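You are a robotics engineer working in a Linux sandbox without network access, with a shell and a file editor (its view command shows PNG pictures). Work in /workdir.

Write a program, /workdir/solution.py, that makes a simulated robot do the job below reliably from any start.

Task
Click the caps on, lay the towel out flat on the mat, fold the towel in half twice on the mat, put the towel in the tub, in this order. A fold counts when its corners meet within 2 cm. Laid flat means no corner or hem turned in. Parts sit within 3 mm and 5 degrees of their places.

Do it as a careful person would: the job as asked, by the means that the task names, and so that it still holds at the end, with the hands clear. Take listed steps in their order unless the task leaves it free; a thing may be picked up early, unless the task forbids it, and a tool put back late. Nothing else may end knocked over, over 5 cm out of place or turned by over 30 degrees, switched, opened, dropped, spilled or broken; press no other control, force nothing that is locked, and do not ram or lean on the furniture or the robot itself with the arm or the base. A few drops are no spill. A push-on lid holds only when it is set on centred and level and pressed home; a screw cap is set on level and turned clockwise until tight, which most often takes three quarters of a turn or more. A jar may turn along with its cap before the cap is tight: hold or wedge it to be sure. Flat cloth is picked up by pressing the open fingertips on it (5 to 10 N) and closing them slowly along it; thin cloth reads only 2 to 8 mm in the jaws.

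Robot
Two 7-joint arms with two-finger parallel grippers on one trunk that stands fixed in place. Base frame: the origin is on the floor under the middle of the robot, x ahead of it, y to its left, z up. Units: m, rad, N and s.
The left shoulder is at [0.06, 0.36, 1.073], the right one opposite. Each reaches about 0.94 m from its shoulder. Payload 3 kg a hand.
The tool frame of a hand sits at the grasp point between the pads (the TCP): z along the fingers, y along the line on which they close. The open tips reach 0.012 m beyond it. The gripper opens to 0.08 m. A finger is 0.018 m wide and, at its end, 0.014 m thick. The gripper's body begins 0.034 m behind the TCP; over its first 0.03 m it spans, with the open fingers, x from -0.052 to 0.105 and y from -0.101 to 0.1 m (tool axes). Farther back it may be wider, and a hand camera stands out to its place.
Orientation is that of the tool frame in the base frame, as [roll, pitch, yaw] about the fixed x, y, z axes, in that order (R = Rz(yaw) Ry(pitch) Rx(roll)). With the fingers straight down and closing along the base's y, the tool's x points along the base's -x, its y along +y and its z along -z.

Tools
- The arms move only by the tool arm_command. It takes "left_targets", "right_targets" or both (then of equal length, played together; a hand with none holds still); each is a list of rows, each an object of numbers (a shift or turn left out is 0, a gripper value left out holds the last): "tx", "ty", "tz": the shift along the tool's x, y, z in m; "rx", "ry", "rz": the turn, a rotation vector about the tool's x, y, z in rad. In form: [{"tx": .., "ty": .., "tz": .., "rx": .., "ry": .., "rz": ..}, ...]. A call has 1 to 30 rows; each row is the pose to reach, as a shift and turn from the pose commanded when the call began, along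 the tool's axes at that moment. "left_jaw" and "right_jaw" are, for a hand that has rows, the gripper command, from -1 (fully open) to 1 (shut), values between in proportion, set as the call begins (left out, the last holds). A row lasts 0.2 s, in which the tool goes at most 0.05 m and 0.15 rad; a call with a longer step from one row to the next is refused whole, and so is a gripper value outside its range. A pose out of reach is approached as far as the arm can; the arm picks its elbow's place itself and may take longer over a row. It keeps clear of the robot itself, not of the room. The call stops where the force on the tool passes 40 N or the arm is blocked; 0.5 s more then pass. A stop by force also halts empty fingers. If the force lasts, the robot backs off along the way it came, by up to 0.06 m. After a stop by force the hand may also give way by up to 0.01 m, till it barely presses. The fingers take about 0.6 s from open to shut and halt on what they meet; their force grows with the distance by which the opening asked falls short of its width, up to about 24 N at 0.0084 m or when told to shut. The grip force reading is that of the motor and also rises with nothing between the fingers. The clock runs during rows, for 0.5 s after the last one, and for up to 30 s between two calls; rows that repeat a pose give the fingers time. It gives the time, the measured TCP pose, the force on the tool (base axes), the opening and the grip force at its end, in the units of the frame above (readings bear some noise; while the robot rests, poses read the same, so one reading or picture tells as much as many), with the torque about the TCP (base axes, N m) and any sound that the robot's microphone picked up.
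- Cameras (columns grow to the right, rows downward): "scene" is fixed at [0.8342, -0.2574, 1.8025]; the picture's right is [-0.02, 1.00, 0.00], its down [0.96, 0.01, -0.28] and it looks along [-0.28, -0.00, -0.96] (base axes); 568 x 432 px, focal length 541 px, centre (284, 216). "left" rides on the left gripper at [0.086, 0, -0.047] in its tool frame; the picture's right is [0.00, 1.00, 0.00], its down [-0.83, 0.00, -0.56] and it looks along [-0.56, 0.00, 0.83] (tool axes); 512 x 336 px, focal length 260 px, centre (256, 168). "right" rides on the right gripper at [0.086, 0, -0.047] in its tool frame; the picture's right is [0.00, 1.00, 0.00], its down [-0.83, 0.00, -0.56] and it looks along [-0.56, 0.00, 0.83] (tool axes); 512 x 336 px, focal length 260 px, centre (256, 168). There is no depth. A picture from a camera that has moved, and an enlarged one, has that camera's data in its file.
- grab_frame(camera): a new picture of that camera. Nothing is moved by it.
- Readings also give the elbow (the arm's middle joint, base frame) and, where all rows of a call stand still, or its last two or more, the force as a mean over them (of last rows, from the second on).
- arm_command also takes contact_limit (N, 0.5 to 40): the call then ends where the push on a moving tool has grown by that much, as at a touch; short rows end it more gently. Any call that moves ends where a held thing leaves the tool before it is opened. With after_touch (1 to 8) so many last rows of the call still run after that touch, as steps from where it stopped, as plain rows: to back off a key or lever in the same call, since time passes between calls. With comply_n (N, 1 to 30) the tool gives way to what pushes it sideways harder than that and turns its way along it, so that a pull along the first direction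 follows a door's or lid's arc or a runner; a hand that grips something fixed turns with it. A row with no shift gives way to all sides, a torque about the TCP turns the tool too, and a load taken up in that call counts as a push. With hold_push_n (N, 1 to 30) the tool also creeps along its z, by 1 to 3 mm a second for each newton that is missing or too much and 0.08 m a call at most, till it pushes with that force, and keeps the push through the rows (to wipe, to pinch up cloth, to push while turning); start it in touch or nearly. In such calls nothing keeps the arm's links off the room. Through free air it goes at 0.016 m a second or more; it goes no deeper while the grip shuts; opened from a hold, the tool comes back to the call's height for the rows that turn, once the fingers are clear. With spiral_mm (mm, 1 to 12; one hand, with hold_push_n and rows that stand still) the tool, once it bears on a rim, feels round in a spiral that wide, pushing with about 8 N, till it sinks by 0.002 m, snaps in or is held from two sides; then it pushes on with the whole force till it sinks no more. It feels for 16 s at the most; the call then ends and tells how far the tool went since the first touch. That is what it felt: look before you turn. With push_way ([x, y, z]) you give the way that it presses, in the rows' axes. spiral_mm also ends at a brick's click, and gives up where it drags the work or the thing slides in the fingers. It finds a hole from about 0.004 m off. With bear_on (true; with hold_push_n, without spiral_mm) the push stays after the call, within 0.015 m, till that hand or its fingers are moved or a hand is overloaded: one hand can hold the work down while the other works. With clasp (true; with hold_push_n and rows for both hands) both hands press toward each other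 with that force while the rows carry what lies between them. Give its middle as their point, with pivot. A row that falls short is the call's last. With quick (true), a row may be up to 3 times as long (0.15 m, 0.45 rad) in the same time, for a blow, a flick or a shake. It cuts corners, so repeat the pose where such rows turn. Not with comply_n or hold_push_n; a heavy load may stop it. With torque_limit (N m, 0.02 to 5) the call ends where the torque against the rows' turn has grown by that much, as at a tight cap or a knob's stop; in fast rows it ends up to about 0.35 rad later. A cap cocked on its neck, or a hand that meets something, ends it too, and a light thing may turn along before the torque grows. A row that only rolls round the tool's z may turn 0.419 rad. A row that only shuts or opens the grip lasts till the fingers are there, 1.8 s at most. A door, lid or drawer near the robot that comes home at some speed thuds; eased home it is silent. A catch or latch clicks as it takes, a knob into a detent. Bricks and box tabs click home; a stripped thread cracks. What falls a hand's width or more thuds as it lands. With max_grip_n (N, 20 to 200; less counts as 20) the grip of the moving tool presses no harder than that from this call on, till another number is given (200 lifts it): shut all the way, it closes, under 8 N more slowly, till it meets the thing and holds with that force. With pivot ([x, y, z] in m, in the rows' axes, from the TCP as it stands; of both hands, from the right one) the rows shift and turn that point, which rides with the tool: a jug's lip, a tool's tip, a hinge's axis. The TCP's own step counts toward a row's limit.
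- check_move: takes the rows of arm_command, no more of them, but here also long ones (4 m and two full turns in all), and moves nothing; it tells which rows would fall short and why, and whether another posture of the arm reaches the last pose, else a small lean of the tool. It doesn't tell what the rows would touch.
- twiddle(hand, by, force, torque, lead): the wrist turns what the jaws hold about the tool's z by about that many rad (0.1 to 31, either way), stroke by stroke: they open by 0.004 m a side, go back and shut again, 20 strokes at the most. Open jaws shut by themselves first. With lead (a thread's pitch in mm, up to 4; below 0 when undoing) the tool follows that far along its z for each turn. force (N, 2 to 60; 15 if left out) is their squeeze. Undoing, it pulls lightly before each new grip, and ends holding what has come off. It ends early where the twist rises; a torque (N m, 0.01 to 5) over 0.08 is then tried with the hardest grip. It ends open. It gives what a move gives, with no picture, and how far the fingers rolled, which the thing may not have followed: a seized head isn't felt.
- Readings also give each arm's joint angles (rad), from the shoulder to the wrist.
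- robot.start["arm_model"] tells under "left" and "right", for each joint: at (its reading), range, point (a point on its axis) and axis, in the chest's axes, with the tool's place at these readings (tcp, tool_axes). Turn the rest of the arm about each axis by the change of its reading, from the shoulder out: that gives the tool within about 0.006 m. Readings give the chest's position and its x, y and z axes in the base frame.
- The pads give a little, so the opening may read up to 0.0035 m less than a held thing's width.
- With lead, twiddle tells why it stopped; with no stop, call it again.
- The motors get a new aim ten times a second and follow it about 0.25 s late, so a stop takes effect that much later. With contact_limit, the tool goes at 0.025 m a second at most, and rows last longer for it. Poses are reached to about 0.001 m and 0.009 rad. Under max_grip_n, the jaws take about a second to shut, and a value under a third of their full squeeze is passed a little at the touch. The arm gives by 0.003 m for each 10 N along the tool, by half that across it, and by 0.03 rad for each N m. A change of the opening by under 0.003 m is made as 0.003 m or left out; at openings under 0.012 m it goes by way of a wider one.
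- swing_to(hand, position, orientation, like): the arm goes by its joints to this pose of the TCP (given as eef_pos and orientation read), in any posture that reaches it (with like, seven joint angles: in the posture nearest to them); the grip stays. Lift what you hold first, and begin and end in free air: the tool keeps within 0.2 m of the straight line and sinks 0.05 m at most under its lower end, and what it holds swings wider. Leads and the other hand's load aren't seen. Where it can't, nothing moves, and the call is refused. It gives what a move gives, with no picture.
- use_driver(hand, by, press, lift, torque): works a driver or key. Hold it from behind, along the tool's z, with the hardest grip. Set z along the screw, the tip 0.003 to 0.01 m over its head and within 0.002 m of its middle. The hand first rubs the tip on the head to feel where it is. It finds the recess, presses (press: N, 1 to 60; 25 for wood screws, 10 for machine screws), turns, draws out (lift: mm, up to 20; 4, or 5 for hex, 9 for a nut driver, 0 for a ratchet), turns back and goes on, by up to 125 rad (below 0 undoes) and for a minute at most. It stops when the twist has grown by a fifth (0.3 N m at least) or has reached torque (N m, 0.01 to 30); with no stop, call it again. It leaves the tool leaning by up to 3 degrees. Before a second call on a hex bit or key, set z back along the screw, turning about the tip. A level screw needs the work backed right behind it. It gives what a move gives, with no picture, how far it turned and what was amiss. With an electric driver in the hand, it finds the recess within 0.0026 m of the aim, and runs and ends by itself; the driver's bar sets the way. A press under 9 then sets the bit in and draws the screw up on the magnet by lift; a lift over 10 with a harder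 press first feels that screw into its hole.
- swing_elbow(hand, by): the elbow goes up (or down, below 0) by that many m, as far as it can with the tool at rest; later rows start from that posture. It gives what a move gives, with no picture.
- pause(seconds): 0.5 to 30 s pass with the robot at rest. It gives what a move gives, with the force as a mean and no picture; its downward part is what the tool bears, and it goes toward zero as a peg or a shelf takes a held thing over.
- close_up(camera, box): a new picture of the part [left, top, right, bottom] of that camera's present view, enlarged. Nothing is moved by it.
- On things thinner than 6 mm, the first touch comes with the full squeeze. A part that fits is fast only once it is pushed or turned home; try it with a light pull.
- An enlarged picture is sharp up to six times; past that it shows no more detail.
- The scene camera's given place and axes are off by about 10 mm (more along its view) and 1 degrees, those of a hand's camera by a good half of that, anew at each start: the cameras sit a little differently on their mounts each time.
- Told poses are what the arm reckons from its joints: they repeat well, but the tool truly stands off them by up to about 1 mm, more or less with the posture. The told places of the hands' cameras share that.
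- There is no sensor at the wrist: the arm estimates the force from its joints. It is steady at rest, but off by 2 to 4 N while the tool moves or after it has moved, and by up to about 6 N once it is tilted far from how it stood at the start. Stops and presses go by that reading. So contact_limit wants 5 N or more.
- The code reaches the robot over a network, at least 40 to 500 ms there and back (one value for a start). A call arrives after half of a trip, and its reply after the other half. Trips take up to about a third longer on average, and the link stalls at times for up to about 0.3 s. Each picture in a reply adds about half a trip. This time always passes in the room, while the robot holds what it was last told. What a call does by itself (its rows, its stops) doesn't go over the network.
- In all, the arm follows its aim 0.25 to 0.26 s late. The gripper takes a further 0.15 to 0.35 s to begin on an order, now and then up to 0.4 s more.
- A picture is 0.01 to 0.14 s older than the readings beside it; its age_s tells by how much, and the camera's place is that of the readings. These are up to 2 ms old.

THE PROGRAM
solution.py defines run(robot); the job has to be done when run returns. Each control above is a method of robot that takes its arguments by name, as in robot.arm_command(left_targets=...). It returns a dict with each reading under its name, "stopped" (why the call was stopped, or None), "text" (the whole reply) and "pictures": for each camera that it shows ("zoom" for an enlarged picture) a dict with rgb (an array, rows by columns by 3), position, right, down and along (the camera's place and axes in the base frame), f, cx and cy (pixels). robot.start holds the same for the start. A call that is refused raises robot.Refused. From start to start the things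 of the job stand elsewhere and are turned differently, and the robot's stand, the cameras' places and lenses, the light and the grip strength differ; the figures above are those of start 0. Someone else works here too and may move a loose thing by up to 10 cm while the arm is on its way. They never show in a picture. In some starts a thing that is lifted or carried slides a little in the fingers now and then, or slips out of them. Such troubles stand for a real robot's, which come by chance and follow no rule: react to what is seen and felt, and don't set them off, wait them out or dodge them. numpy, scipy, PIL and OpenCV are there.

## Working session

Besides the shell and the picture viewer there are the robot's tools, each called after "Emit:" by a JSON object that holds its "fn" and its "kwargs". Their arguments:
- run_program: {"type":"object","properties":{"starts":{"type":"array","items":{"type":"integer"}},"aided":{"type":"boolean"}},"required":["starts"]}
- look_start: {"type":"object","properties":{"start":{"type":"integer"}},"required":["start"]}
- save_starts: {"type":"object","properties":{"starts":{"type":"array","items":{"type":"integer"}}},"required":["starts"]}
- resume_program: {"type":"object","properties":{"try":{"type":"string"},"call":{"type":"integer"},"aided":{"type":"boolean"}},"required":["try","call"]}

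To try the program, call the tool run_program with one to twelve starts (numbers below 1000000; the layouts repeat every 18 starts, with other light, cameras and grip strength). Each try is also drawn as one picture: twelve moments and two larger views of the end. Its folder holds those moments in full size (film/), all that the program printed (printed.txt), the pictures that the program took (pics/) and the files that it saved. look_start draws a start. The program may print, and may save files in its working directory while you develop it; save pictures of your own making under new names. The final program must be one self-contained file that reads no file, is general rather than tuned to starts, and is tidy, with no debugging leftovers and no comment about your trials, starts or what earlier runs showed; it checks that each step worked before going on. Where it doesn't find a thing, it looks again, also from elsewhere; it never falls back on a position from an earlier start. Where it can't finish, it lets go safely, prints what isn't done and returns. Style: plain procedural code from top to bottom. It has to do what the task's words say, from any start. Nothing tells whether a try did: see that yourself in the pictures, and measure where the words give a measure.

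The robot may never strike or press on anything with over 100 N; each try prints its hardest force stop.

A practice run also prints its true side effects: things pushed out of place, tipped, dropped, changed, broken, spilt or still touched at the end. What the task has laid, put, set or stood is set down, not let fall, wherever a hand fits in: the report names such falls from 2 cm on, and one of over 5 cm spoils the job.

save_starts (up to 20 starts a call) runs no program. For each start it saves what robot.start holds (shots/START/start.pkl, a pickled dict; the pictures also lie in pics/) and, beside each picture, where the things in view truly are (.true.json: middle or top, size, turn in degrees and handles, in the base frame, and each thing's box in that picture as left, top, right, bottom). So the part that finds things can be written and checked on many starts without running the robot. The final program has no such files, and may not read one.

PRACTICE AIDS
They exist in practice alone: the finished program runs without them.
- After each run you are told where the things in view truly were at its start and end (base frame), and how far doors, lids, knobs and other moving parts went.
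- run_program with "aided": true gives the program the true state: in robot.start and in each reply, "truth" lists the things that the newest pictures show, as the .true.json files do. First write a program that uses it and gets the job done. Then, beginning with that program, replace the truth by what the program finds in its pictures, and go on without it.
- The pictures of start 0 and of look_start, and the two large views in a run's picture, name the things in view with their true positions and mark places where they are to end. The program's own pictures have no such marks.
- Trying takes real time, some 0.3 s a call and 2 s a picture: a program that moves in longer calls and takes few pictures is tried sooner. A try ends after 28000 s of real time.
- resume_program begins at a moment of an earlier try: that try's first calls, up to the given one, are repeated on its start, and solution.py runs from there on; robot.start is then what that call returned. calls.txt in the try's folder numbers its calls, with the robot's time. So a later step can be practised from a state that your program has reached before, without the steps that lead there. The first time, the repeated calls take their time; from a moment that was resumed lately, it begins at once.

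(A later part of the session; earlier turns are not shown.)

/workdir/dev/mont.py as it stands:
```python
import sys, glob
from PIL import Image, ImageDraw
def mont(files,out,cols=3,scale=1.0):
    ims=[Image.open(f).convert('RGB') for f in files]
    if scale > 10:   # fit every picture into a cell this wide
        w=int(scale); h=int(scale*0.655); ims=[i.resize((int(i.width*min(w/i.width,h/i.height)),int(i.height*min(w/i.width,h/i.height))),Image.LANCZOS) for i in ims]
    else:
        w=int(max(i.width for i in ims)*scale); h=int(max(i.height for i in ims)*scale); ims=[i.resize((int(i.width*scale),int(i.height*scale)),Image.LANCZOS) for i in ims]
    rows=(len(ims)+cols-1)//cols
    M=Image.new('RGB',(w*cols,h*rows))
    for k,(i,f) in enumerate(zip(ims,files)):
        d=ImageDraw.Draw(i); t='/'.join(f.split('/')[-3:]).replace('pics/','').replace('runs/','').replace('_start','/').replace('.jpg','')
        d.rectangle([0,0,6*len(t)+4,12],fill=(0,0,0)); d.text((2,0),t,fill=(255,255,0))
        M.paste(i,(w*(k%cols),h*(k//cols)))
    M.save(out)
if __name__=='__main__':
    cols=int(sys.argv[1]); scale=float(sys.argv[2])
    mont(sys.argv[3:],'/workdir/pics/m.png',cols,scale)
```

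Emit:
{"fn": "resume_program", "kwargs": {"try": "037_start0", "call": 181, "aided": true}}

```text
start 0: the program ran to its end; ended at 327 s after 26 calls; force stops 0; side effects: none; picture: runs/040_start0/film.png
truly, at the start (base frame, m): glue manifold middle [0.608, -0.524, 0.763], turned 174.0 degrees; yellow port cap middle [0.719, -0.497, 0.749], turned -79.0 degrees; yellow port cap middle [0.585, -0.6, 0.749], turned -129.0 degrees; yellow port cap middle [0.468, -0.465, 0.749], turned 120.0 degrees; yellow port cap middle [0.453, -0.558, 0.749], turned -37.0 degrees; towel middle [0.77, 0.027, 0.756], its own corners [[0.745, 0.028, 0.741], [0.714, -0.04, 0.756], [0.729, 0.003, 0.777], [0.832, 0.138, 0.741]], 28% lying open; mat top [0.64, -0.255, 0.741], turned -90.0 degrees; tub middle [0.54, 0.07, 0.765], turned -90.0 degrees; burnt screen middle [0.89, -0.095, 0.765], turned -90.0 degrees; new screen middle [0.875, -0.155, 0.765], turned -90.0 degrees; screen retainer middle [0.92, -0.035, 0.745], turned -90.0 degrees
truly, at the end (base frame, m): glue manifold middle [0.608, -0.524, 0.763], turned 174.0 degrees; yellow port cap middle [0.719, -0.497, 0.749], turned -79.0 degrees; yellow port cap middle [0.585, -0.6, 0.749], turned -129.0 degrees; yellow port cap middle [0.468, -0.465, 0.749], turned 120.0 degrees; yellow port cap middle [0.453, -0.558, 0.749], turned -37.0 degrees; towel middle [0.538, 0.075, 0.756], its own corners [[0.604, 0.139, 0.748], [0.593, 0.154, 0.749], [0.609, 0.131, 0.746], [0.575, 0.156, 0.751]], 25% lying open; mat top [0.64, -0.255, 0.741], turned -90.0 degrees; tub top [0.541, 0.073, 0.744], turned -90.0 degrees; tub middle [0.541, 0.073, 0.765], turned -90.0 degrees; test record slip middle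 [0.475, 0.34, 0.881], its own corners [[0.425, 0.374, 0.88], [0.425, 0.306, 0.881], [0.525, 0.306, 0.88], [0.525, 0.374, 0.88]], 100% lying open; rubber stamp middle [0.59, 0.355, 0.918], turned -90.0 degrees; test record slip middle [0.479, 0.412, 0.881], its own corners [[0.429, 0.446, 0.88], [0.429, 0.378, 0.88], [0.529, 0.378, 0.88], [0.529, 0.446, 0.88]], 100% lying open; test record slip middle [0.475, 0.484, 0.881], its own corners [[0.425, 0.518, 0.88], [0.425, 0.45, 0.88], [0.525, 0.45, 0.88], [0.525, 0.518, 0.88]], 100% lying open; ink pad middle [0.585, 0.455, 0.886], turned -88.0 degrees; bronze bush middle [0.69, 0.435, 0.912], slid to 0.0 (shut 0.0, open 0.01); stem guide block middle [0.69, 0.435, 0.895], turned -96.0 degrees
truly, parts that move: bronze bush slides from 0 (shut) to 10 (open) mm: 0 at the start, 0 to 0 on the way, 0 at the end
```

```bash
cd /workdir; cat runs/040_start0/notes.txt; python3 dev/mont.py 3 480 runs/040_start0/s0[1-9]*.jpg
```

```text
[0 288s] room [0.007]
[4 294s] mat r z1.9 F6.2 gap79.6 
[6 296s] down r z3.2 F-0.7 gap79.6 
[8 300s] shut r z3.3 F1.3 gap5.8 
[9 300s] true shut (43,142,32) (42,143,22) (43,142,23) (43,152,2) open 0.22
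[9 300s]    dist (10,9,31,1,21,23)
[10 304s] true up (-13,86,266) (-15,87,257) (-13,85,257) (-19,96,232) open 0.15
[10 304s]    dist (9,9,35,2,26,27)
[12 307s] true in (-112,315,197) (-114,316,187) (-112,314,187) (-118,325,162) open 0.14
[12 307s]    dist (10,10,36,2,26,27)
[14 312s] true down (-40,385,45) (-41,386,36) (-40,385,36) (-46,396,12) open 0.2
[14 312s]    dist (9,9,35,1,26,27)
[16 315s] true off (-37,396,32) (-42,403,14) (-27,381,15) (-59,402,8) open 0.24
[16 315s]    dist (19,24,33,26,18,38)
[22 322s] true pressed (-36,393,8) (-47,408,9) (-31,385,6) (-65,410,11) open 0.25
[22 322s]    dist (18,9,33,28,18,42)
[26 326s] true end (-36,393,8) (-47,408,9) (-31,385,6) (-65,410,11) open 0.25
[26 326s]    dist (18,9,33,28,18,42)
```

View /workdir/pics/m.png

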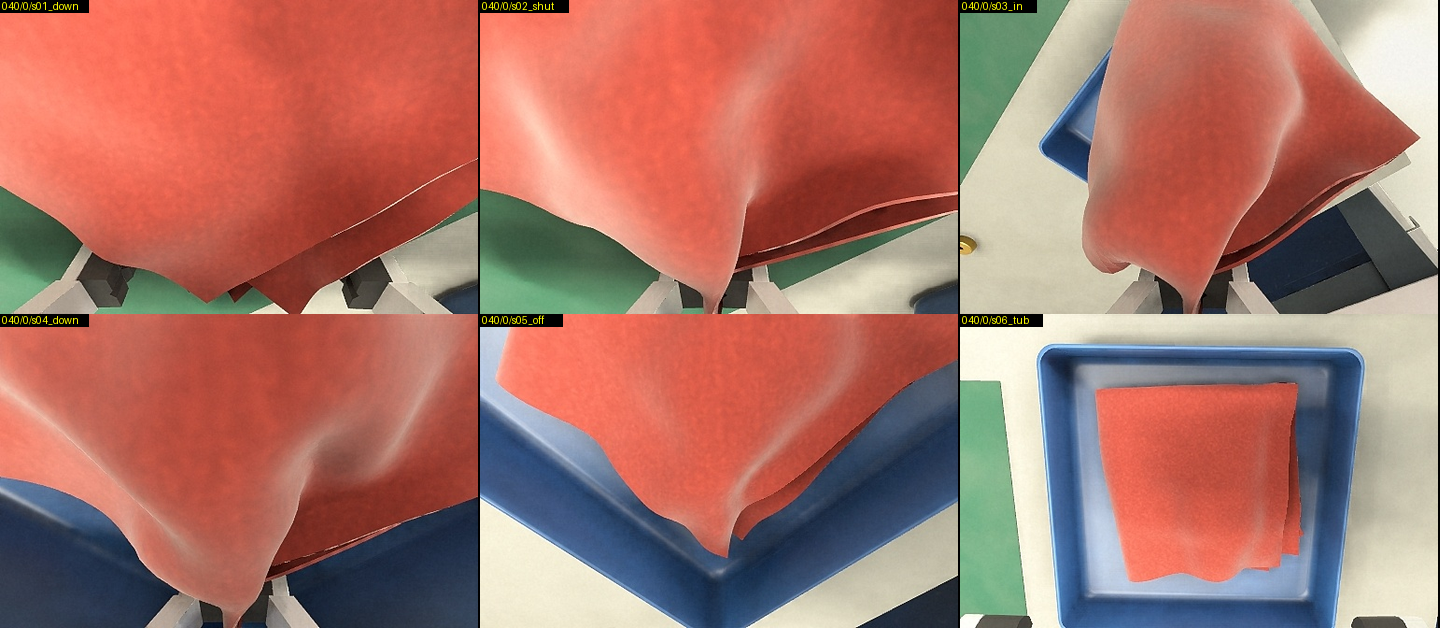

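```bash
cd /workdir; wc -l src/* dev/*.py; cat src/a_base.py
```

```text
   507 src/a_base.py
   265 src/b_caps.py
   403 src/c_cloth.py
    23 src/d_fold.py
   440 dev/a_base_geo.py
   373 dev/c_cloth_v1.py
    11 dev/cache.py
   107 dev/dev.py
    11 dev/fl.py
    12 dev/kin.py
     9 dev/lg.py
   138 dev/lib0.py
    12 dev/logp.py
    18 dev/mont.py
    17 dev/off.py
    20 dev/st.py
    18 dev/t1.py
    42 dev/t2.py
    12 dev/t3.py
    12 dev/t4.py
    12 dev/t5.py
     8 dev/t6.py
    41 dev/t7.py
     9 dev/t8.py
    11 dev/t9.py
    14 dev/t_kin.py
    22 dev/viz.py
    37 dev/x1.py
    26 dev/x2.py
    29 dev/x3.py
    17 dev/x4.py
    12 dev/x5.py
    33 dev/x6.py
    33 dev/x7.py
     5 dev/x8.py
     6 dev/y1.py
    56 dev/y2.py
    40 dev/y3.py
    40 dev/y4.py
    66 dev/z1.py
    32 dev/z2.py
    57 dev/z3.py
    61 dev/z4.py
     9 dev/z5.py
    17 dev/z6.py
    13 dev/z7.py
    23 dev/z8.py
    73 dev/zc.py
  3252 total
"""Click the port caps on, lay the towel flat on the mat, fold it twice and put it in the tub.

A hand's pose is [x, y, z, yaw, lean_x, lean_y]: the TCP, the turn about the vertical (0: closing
along y, camera on the robot's side) and how far the fingers lean toward +x and +y (rad).
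"""
import itertools
from types import SimpleNamespace

import cv2
import numpy as np
from scipy.optimize import least_squares
from scipy.spatial.transform import Rotation

TABLE = 0.74
MAT_TOP = 0.741
MAT_SIDE = 0.36
TIP = 0.012                     # the fingertips reach this far beyond the TCP
SIDES = ("left", "right")
OTHER = {"left": "right", "right": "left"}
INWARD = {"left": -1, "right": 1}
CHEST = np.array([0.0, 0.0, 1.073])
SHOULDER = {side: CHEST + [0.06, -0.36 * INWARD[side], 0.0] for side in SIDES}
FINGERS_DOWN = np.diag([-1.0, 1.0, -1.0])

# The bench around the mat's middle, as boxes (x from, x to, y from, y to, top).
BENCH = np.array([
    [-2.0, 2.0, -1.0, -0.395, 3.0],         # wall
    [-0.35, 1.0, 0.555, 1.5, 0.88],         # side counter
    [-0.15, 0.6, 0.585, 1.5, 0.96],         # things on the counter
    [0.05, 0.6, 0.61, 1.5, 1.22],           # press
    [0.33, 0.7, -0.21, 0.21, 1.01],         # leaflet
    [0.22, 0.27, -0.165, -0.115, 0.815],    # filter bell
    [0.22, 0.29, -0.09, 0.06, 0.78],        # filter base
    [0.245, 0.265, -0.025, -0.005, 0.867],  # its stem
    [0.22, 0.25, 0.085, 0.115, 0.79],       # new screen
    [0.235, 0.265, 0.145, 0.175, 0.79],     # burnt screen
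    [0.26, 0.30, 0.20, 0.24, 0.751],        # screen retainer
    [0.135, 0.225, -0.33, -0.21, 0.77],     # scrap tray
])

W = SimpleNamespace()           # the robot, its last readings and what has been found so far


class Unfinished(Exception):
    """A step could not be done."""


# ---------------------------------------------------------------- geometry

def unit(v):
    v = np.asarray(v, float)
    return v / max(np.linalg.norm(v), 1e-9)


def heading(v):
    return float(np.arctan2(v[1], v[0]))


def toward(angle):
    return np.array([np.cos(angle), np.sin(angle)])


def left_of(v):
    return np.array([-v[1], v[0]])


def wrap(angle, period=2 * np.pi):
    return (angle + period / 2) % period - period / 2


def pose_at(xy, z, yaw=0.0, lean=(0.0, 0.0)):
    return np.array([xy[0], xy[1], z, yaw, lean[0], lean[1]], float)


def raised(pose, by):
    return pose + [0, 0, by, 0, 0, 0]


def axes_of(pose):
    """The tool's axes at a pose, or at each of several."""
    pose = np.asarray(pose)
    lean = Rotation.from_rotvec(pose[..., [5, 4, 3]] * [1, -1, 0])
    return (lean * Rotation.from_rotvec(pose[..., 3:4] * [0, 0, 1])).as_matrix() @ FINGERS_DOWN


# ---------------------------------------------------------------- room for the arms

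def arm_frames(side, joints):
    """For rows of joint angles: a point on each joint's axis, the axes, the TCP and the tool's axes."""
    model = W.robot.start["arm_model"][side]
    turn, shift = np.tile(np.eye(3), (len(joints), 1, 1)), np.tile(CHEST, (len(joints), 1))
    points, axes = [], []
    for angle, point, axis in zip((joints - model["at"]).T, model["point"], model["axis"]):
        points.append(turn @ point + shift)
        axes.append(turn @ axis)
        cross = np.cross(np.eye(3), axis)
        angle = angle[:, None, None]
        turn = turn @ (np.eye(3) + np.sin(angle) * cross + (1 - np.cos(angle)) * (cross @ cross))
        shift = points[-1] - turn @ point
    return (np.stack(points, 1), np.stack(axes, 1), turn @ model["tcp"] + shift,
            turn @ np.transpose(model["tool_axes"]))


def posture(side, poses, tuck=0.0):
    """Joint angles for poses, with the elbow up and `tuck` m inward, and how far each falls short."""
    poses = np.atleast_2d(poses)
    wanted, limits = axes_of(poses), np.array(W.robot.start["arm_model"][side]["range"])
    out = poses[:, :2] - 0.207 * wanted[:, :2, 2] - SHOULDER[side][:2]
    bearing = np.arctan2(out[:, 1], out[:, 0])
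    inward = INWARD[side] * np.c_[-np.sin(bearing), np.cos(bearing), 0 * bearing]
    joints = np.tile([8 * tuck, 0.4, -8 * tuck, 2.0, 0.0, 0.8, 0.0], (len(poses), 1))
    joints[:, 0] += INWARD[side] * bearing
    joints[:, 6] += INWARD[side] * (bearing - poses[:, 3])
    easy = np.diag([0, 0, 0.002, 0, 0.004, 0, 0])
    for _ in range(16):
        points, axes, tcp, tool = arm_frames(side, joints)
        miss = np.c_[poses[:, :3] - tcp, 0.15 * np.cross(tool, wanted, axis=1).sum(2)]
        elbow = np.cross(axes, points[:, 3:4] - points) @ inward[..., None] * (np.arange(7) < 3)[:, None]
        slopes = np.concatenate([np.cross(axes, tcp[:, None] - points), 0.3 * axes, 0.06 * elbow,
                                 np.broadcast_to(easy, (len(poses), 7, 7))], 2)
        errors = np.c_[miss, 0.06 * (tuck - ((points[:, 3] - SHOULDER[side]) * inward).sum(1)), -joints @ easy]
        change = np.linalg.solve(slopes @ slopes.transpose(0, 2, 1) + 2e-5 * np.eye(7), slopes @ errors[..., None])[..., 0]
        joints = joints + change / np.maximum(1, abs(change).max(1, keepdims=True) / 0.4)
        joints = np.clip(joints, limits[:, 0] + [0.1, 0.1, 0.1, 0.55, 0.1, 0.1, 0.1], limits[:, 1] - 0.06)
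    return joints, np.linalg.norm(miss, axis=1)


def followed(side, joints, start, end):
    """The postures that the arm passes on a straight way, and how far it falls short at the end."""
    limits = np.array(W.robot.start["arm_model"][side]["range"])
    steps = 2 + int(np.linalg.norm(end[:3] - start[:3]) / 0.02 + np.linalg.norm(end[3:] - start[3:]) / 0.1)
    poses, path = np.linspace(start, end, steps), []
    for position, wanted in zip(poses[:, :3], axes_of(poses)):
        for _ in range(3):
            points, axes, tcp, tool = (part[0] for part in arm_frames(side, joints[None]))
            miss = np.r_[position - tcp, 0.5 * np.cross(tool, wanted, axis=0).sum(1)]
            free = (joints > limits[:, 0]) & (joints < limits[:, 1])
            slopes = np.c_[np.cross(axes, tcp - points), axes] * np.where(free, 1, 0.1)[:, None]
            change = slopes @ np.linalg.solve(slopes.T @ slopes + 1e-4 * np.eye(6), miss)
            joints = np.clip(joints + change * np.where(free, 1, 0.1), limits[:, 0], limits[:, 1])
        path.append(joints)
    return np.array(path), float(np.linalg.norm(miss * [1, 1, 1, 0.2, 0.2, 0.2]))


def hand_balls(gap):
    """Balls (x, y, z, radius) in tool axes that cover the hand; the last six are the fingers."""
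    balls = [(x, y, z, 0.008) for x in (-0.018, 0.018) for y in np.linspace(-0.093, 0.093, 11)
             for z in (-0.042, -0.09)]
    balls += [(-0.044, y, z, 0.008) for y in (-0.01, 0.01) for z in (-0.046, -0.07)]
    balls += [(0.09, 0, -0.054, 0.02), (0.055, 0, -0.068, 0.012), (0, 0, -0.13, 0.048)]
    balls += [(0, way * (gap / 2 + out), z, 0.009) for way in (-1, 1)
              for out, z in ((0.006, 0.002), (0.008, -0.012), (0.016, -0.027))]
    return np.array(balls)


def arm_balls(side, joints, gap):
    """For rows of joint angles, the centres and radii of balls that cover the links and the hand."""
    points, axes, tcp, tool = arm_frames(side, joints)
    elbow, wrist, forearm, along = points[:, 3], points[:, 5], INWARD[side] * axes[:, 4], tool[..., 2]
    across = -INWARD[side] * np.cross(along, tcp - wrist) / 0.088
    links = [(tcp - 0.207 * along, 0.05), (tcp - 0.257 * along, 0.048), (wrist, 0.06),
             (wrist + 0.075 * across, 0.055), (wrist - 0.12 * forearm + 0.07 * across, 0.04),
             (wrist - 0.24 * forearm, 0.065), (elbow + 0.065 * axes[:, 3], 0.065),
             (elbow - 0.065 * axes[:, 3], 0.065)]
    hand = hand_balls(gap)
    centres = np.concatenate([np.stack([centre for centre, _ in links], 1),
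                              tcp[:, None] + hand[:, :3] @ tool.transpose(0, 2, 1)], 1)
    return centres, np.r_[[radius + 0.01 for _, radius in links], hand[:, 3]]


def box_gap(centres, radii, boxes):
    """For each set of balls, the least distance to boxes that stand up from the floor."""
    p = centres[..., None, :]
    d = np.stack([np.maximum(boxes[:, 0] - p[..., 0], p[..., 0] - boxes[:, 1]),
                  np.maximum(boxes[:, 2] - p[..., 1], p[..., 1] - boxes[:, 3]),
                  p[..., 2] - boxes[:, 4]], -1)
    outside = np.linalg.norm(np.maximum(d, 0), axis=-1) + np.minimum(d.max(-1), 0)
    return (outside - radii[:, None]).min((-1, -2))


def clearance(side, joints, gap=0.0, things=None):
    """For rows of joint angles, the arm's least distance from the bench and the things on it."""
    centres, radii = arm_balls(side, joints, gap)
    gaps = [box_gap(centres - [*W.mat, 0], radii, BENCH), (centres[..., 2] - radii)[:, :-6].min(1) - TABLE + 0.004]
    for middle, yaw, boxes in W.things.values() if things is None else things:
        turn = Rotation.from_rotvec([0, 0, yaw]).as_matrix()
        gaps.append(box_gap((centres - [*middle, 0]) @ turn, radii, boxes))
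    return np.min(gaps, 0)


def room(side, poses, gap=0.0, things=None, tuck=0.0):
    """The clearance at each pose; below zero also where the pose is out of reach."""
    joints, miss = posture(side, poses, tuck)
    return np.where(miss < 0.001, clearance(side, joints, gap, things), -0.01 - miss)


def room_between(joints):
    """The least distance between the two arms, for rows of joint angles ({side: rows})."""
    (a, a_radii), (b, b_radii) = (arm_balls(side, np.atleast_2d(joints[side]), 0.05) for side in SIDES)
    return (np.linalg.norm(a[:, :, None] - b[:, None], axis=-1) - a_radii[:, None] - b_radii).min((1, 2))


def way_room(ways, starts):
    """The least room that the arms have on their ways ({side: poses}) from postures ({side: joints})."""
    paths, space = {side: joints_of(side) for side in SIDES}, 0.012
    for side, way in ways.items():
        path = [starts[side][None]]
        for start, end in zip(way, way[1:]):
            leg, miss = followed(side, path[-1][-1], start, end)
            path.append(leg[np.linspace(0, len(leg) - 1, 7, dtype=int)[1:]])
            space = min(space, 0.012 - 3 * max(miss - 0.002, 0))
        paths[side] = np.vstack(path)
        space = min(space, clearance(side, paths[side], 0.03).min())
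    return min(space, room_between(paths).min())


def within_reach(side, pose):
    """The pose, leaned away from the shoulder as far as is needed to reach it."""
    out = unit(pose[:2] - SHOULDER[side][:2])
    leaned = pose + np.outer(np.arange(0, 1.2, 0.05), [0, 0, 0, 0, *out])
    if np.linalg.norm(pose[:3] - SHOULDER[side]) < 0.55:
        return pose
    return leaned[np.maximum(posture(side, leaned)[1], 0.0008).argmin()]


# ---------------------------------------------------------------- motion

def call(control, **arguments):
    reply = getattr(W.robot, control)(**arguments)
    W.now.update(reply)
    W.snaps += "snap" in reply.get("heard", "")
    return reply


def measured(side):
    axes = Rotation.from_euler("xyz", W.now[side + "_orientation"]).as_matrix()
    return np.array(W.now[side + "_eef_pos"]), axes


def joints_of(side):
    return np.array(W.now[side + "_joint angles"])


def pose_of(side):
    position, axes = measured(side)
    lean = unit(axes[:2, 2]) * np.arccos(np.clip(-axes[2, 2], -1, 1))
    upright = axes_of(pose_at((0, 0), 0, 0, lean)) @ FINGERS_DOWN
    yaw = heading(-(upright.T @ axes)[:, 0])
    guess = heading(position - SHOULDER[side]) - INWARD[side] * joints_of(side)[6]
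    return np.array([*position, guess + wrap(yaw - guess), *lean])


def opening(side):
    return W.now[side + "_finger_gap"]


def jaw_value(gap):
    return float(np.clip(1 - gap / 0.04, -1, 1))


def row_to(origin, pose):
    position, axes = origin
    shift = axes.T @ (pose[:3] - position)
    turn = Rotation.from_matrix(axes.T @ axes_of(pose)).as_rotvec()
    return dict(zip(("tx", "ty", "tz", "rx", "ry", "rz"), map(float, (*shift, *turn))))


def move(ways, step=0.045, gaps=None, rest=0, **options):
    """Take hands through their poses together ({side: poses}); returns why it stopped, if it did."""
    ways = {side: np.vstack([pose_of(side), poses]) for side, poses in ways.items()}
    legs = np.diff(np.stack(list(ways.values())), axis=1)
    cost = np.maximum(np.linalg.norm(legs[..., :3], axis=-1) / step,
                      np.linalg.norm(legs[..., 3:], axis=-1) / 0.13).max(0) + 1e-6
    knots = np.r_[0, np.cumsum(cost)]
    times = np.linspace(0, knots[-1], int(np.ceil(knots[-1])) + 1)[1:]
    times = np.r_[times, [knots[-1]] * rest]
    paths = {side: np.stack([np.interp(times, knots, column) for column in way.T], 1)
             for side, way in ways.items()}
    origins = {side: measured(side) for side in ways}
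    options.update({side + "_jaw": jaw_value(gap) for side, gap in (gaps or {}).items()})
    for first in range(0, len(times), 30):
        part = {side: path[first:first + 30] for side, path in paths.items()}
        rows = {side + "_targets": [row_to(origins[side], pose) for pose in part[side]] for side in ways}
        stopped = call("arm_command", **rows, **options)["stopped"]
        if stopped:
            return stopped
        origins = {side: (part[side][-1, :3], axes_of(part[side][-1])) for side in ways}
    return None


def stand(sides, rows=1, gap=None, **options):
    """Keep hands where they are for some rows, with a new opening if one is given."""
    for side in sides:
        options[side + "_targets"] = [{"tz": 0.0}] * rows
        if gap is not None:
            options[side + "_jaw"] = jaw_value(gap)
    return call("arm_command", **options)


def swing(side, pose, joints):
    """Take a hand to a pose by its joints, so that the arm ends in a known posture."""
    angles = Rotation.from_matrix(axes_of(pose)).as_euler("xyz")
    try:
        call("swing_to", hand=side, position=pose[:3].tolist(), orientation=angles.tolist(), like=joints.tolist())
    except W.robot.Refused as e:
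        say('REFUSED', e)
        move({side: pose})


def travel(side, goal, gap=None, height=0.90, tuck=0.0, above=0.0):
    """Take a hand to a pose, or to a point `above` it, by a way that is clear of the room and the other arm."""
    here, hover, ways = pose_of(side), raised(goal, above), []
    arrived = followed(side, posture(side, goal, tuck)[0][0], goal, hover)[0][-1]
    for lift, inset in ((0, 0), (0, 0.05), (0.03, 0.05), (0.03, 0.1), (0.08, 0.1), (0.15, 0.15)):
        ends, legs, short = [], [], 0.0
        for pose, joints in ((here, joints_of(side)), (hover, arrived)):
            end = pose.copy()
            if end[2] < height + lift + 0.03 * bool(inset):
                end[:3] = *(end[:2] + inset * unit(W.mat + [-0.05, 0] - end[:2])), max(end[2], height + lift)
                end = within_reach(side, end)
            leg, miss = followed(side, joints, pose, end)
            ends, legs, short = ends + [end], legs + [leg], max(short, miss - 0.002)
        path = np.vstack([legs[0][1:], np.linspace(legs[0][-1], legs[1][-1], 16), legs[1][:0:-1]])
        crossing = slice(len(legs[0]), len(legs[0]) + 14)
        space = min(clearance(side, path[crossing], 0.06).min(), clearance(side, path).min() + 0.012, 0.012,
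                    room_between({side: path, OTHER[side]: joints_of(OTHER[side])}).min() + 0.02) - 3 * short
        ways.append((space, ends, legs[1][-1]))
        if space == 0.012:
            break
    space, ends, joints = max(ways, key=lambda way: way[0])
    if space < 0.008: say('tight way', space)
    if np.linalg.norm(ends[0] - here) > 0.005:
        move({side: ends[0]})
    swing(side, ends[1], joints)
    if gap is not None or np.linalg.norm(ends[1] - hover) > 0.001:
        move({side: hover}, gaps=None if gap is None else {side: gap})


def parking(side):
    """A pose from which the arm hides nothing on the mat and leaves the other arm its room."""
    if side == "left":
        return pose_at((0.42, max(W.mat[1] + 0.42, 0.2)), 1.05)
    return pose_at((0.44, min(W.mat[1] - 0.22, -0.37)), 1.02)


def park(*sides):
    for side in sides:
        if np.linalg.norm(pose_of(side)[:3] - parking(side)[:3]) > 0.01:
            travel(side, parking(side))


# ---------------------------------------------------------------- cameras

def colour_cast(rgb):
    """The tint that a camera gives to the grey things which fill most of its view."""
    pixels = cv2.blur(rgb.astype(np.float32), (5, 5))[::4, ::4].reshape(-1, 3)
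    pixels = pixels[(pixels.min(1) > 50) & (pixels.max(1) < 245)]
    tints, cast = pixels / pixels.mean(1, keepdims=True), np.ones(3, np.float32)
    for spread in (0.16, 0.08, 0.04):
        grey = abs(tints - cast).max(1) < spread
        if grey.sum() > 100:
            cast = np.median(tints[grey], 0)
    return cast


def corrected(picture, camera, error=None):
    """A picture with its camera's true place, from the error of the mount (turn, shift)."""
    error = W.error[camera] if error is None else error
    axes = np.stack([picture["right"], picture["down"], picture["along"]], 1)
    return SimpleNamespace(rgb=picture["rgb"], told=picture, camera=camera, f=picture["f"],
                           centre=np.array([picture["cx"], picture["cy"]]) - 0.5,
                           eye=picture["position"] + axes @ error[3:],
                           axes=axes @ cv2.Rodrigues(np.array(error[:3], float))[0])


def look(camera):
    return corrected(call("grab_frame", camera=camera)["pictures"][camera], camera)


def expected_view(side, position, axes):
    """The camera of a hand whose tool is at this position, with these axes."""
    start = W.robot.start
    view = corrected(start["pictures"][side], side)
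    turn = axes @ Rotation.from_euler("xyz", start[side + "_orientation"]).as_matrix().T
    view.eye, view.axes = position + turn @ (view.eye - start[side + "_eef_pos"]), turn @ view.axes
    return view


def close_look(camera, points, margin):
    """An enlarged picture of the part of a hand camera's view that holds the points."""
    view = expected_view(camera, *measured(camera))
    pixels, size = project(view, points), np.array(view.rgb.shape[1::-1])
    low = np.clip(pixels.min(0) - margin, 0, size - 40)
    high = np.clip(pixels.max(0) + margin, low + 40, size)
    reply = call("close_up", camera=camera, box=[int(v) for v in (*low, *high)])
    return corrected(reply["pictures"]["zoom"], camera)


def project(view, points):
    local = (np.asarray(points, float) - view.eye) @ view.axes
    return view.centre + view.f * local[..., :2] / np.maximum(local[..., 2:], 1e-3)


def on_plane(view, pixels, z):
    flat = (np.asarray(pixels, float) - view.centre) / view.f
    rays = np.concatenate([flat, np.ones_like(flat[..., :1])], -1) @ view.axes.T
    return view.eye[:2] + rays[..., :2] * (z - view.eye[2]) / np.minimum(rays[..., 2:], -1e-3)


def from_above(view, image, corner, size, z, cell):
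    """An image of the view laid onto the plane at z: rows run along x, columns along y."""
    x, y = np.meshgrid(*(corner[i] + np.arange(0, size[i], cell) for i in (0, 1)), indexing="ij")
    pixels = project(view, np.stack([x, y, np.full_like(x, z)], -1)).astype(np.float32)
    return cv2.remap(image, pixels[..., 0], pixels[..., 1], cv2.INTER_LINEAR)


def channels(view):
    smooth = cv2.GaussianBlur(view.rgb.astype(np.float32), (0, 0), 0.7) / W.cast[view.camera]
    return smooth[..., 0], smooth[..., 1], smooth[..., 2]


def contours_of(mask, least=0):
    found = cv2.findContours(mask.astype(np.uint8), cv2.RETR_EXTERNAL, cv2.CHAIN_APPROX_NONE)[0]
    return sorted((c[:, 0] for c in found if cv2.contourArea(c) > least), key=cv2.contourArea, reverse=True)


def looking(side, target, yaw, distance, slant):
    """The pose from which the hand's camera sees a point, looking `slant` off the vertical."""
    pose = pose_at(target, 0, yaw, (slant - 0.597) * toward(yaw))
    sight = np.r_[np.sin(slant) * toward(yaw), -np.cos(slant)]
    pose[:3] = np.r_[target[:2], TABLE] - distance * sight - axes_of(pose) @ [0.086, 0, -0.047]
    return within_reach(side, pose)


# ---------------------------------------------------------------- the mat, and the cameras' true places

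def greenness(view):
    r, g, b = channels(view)
    return np.where(g > 0.93 * b, (g - r) / (g + r + 10), 0).astype(np.float32)


def rough_mat(views):
    """The middle of the square that holds the most green, or None."""
    corner, cell = np.array([0.1, -1.0]), 0.004
    green = np.max([from_above(view, greenness(view), corner, (1.0, 1.6), MAT_TOP, cell) > 0.16
                    for view in views], 0)
    cover = cv2.blur(green.astype(np.float32), (int(MAT_SIDE / cell),) * 2, borderType=cv2.BORDER_CONSTANT)
    if cover.max() < 0.4:
        return None
    return corner + cell * np.argwhere(cover > cover.max() - 0.01).mean(0)


def mat_edge(view):
    """Pixels on the outline of the mat."""
    r, g, _ = channels(view)
    excess = (g - r) * cv2.dilate(np.uint8(greenness(view) > 0.16), np.ones((5, 5)))
    plateau = cv2.dilate(cv2.blur(excess, (3, 3)), np.ones((9, 9)))
    outline = contours_of(cv2.resize(excess - 0.5 * plateau, None, fx=2, fy=2) > 0)[0][::6] / 2 - 0.25
    inside = (outline > 2).all(1) & (outline < np.array(view.rgb.shape[1::-1]) - 3).all(1)
    return outline[inside]


def fit_cameras(views):
    """Fit the mat's place, the hand cameras' mounts and the blur of edges to the mat's outline."""
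    edges = [(SIDES.index(view.camera), view.told, mat_edge(view)) for view in views]

    def misfit(x):
        parts = [x[2:3] / 0.002, x[3:15] / np.tile([0.02] * 3 + [0.01] * 3, 2) * 0.3]
        for index, told, pixels in edges:
            view = corrected(told, SIDES[index], x[3 + 6 * index:9 + 6 * index])
            points = on_plane(view, pixels, MAT_TOP)
            local = (points - x[:2]) @ np.array([toward(x[2]), left_of(toward(x[2]))]).T
            distance = np.hypot(np.linalg.norm(points - view.eye[:2], axis=1), view.eye[2] - MAT_TOP)
            parts.append((abs(local).max(1) - MAT_SIDE / 2) * view.f / distance + 100 * x[15])
        return np.concatenate(parts)

    x = np.r_[W.mat, 0, W.error["left"], W.error["right"], 0.005]
    for scale in (10, 3, 1, 0.5):
        x = least_squares(misfit, x, loss="cauchy", f_scale=scale, x_scale=0.01, max_nfev=25).x
    W.mat, W.error["left"], W.error["right"] = x[:2], x[3:9], x[9:15]
    return np.mean(abs(misfit(x)) < 1)


def find_mat():
    views = [corrected(W.robot.start["pictures"][name], name) for name in W.error]
    W.mat = rough_mat(views)
    if W.mat is None:
        move({side: pose_at((0.42, SHOULDER[side][1] * 0.9), 1.12) for side in SIDES})
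        W.mat = rough_mat([look(name) for name in W.error])
    if W.mat is None:
        raise Unfinished("the mat was not found")
    sights = {"left": [((-0.05, 0.06), -1.5, 0.40), ((-0.08, 0.08), -0.8, 0.36), ((-0.13, 0.14), 0.3, 0.2)],
              "right": [((-0.05, -0.03), 0.0, 0.42), ((-0.10, 0.02), 1.2, 0.30), ((-0.12, -0.13), -1.2, 0.2)]}
    views = []
    for side in SIDES:
        park(OTHER[side])
        for offset, yaw, distance in sights[side]:
            travel(side, looking(side, W.mat + offset, yaw, distance, 0.5))
            views.append(look(side))
    if fit_cameras(views) < 0.5:
        raise Unfinished("the mat's outline does not fit the pictures")


def begin(robot):
    W.robot, W.now, W.things, W.snaps = robot, dict(robot.start), {}, 0
    W.error = {name: np.zeros(6) for name in ("scene", *SIDES)}
    W.cast = {name: colour_cast(robot.start["pictures"][name]["rgb"]) for name in W.error}
```

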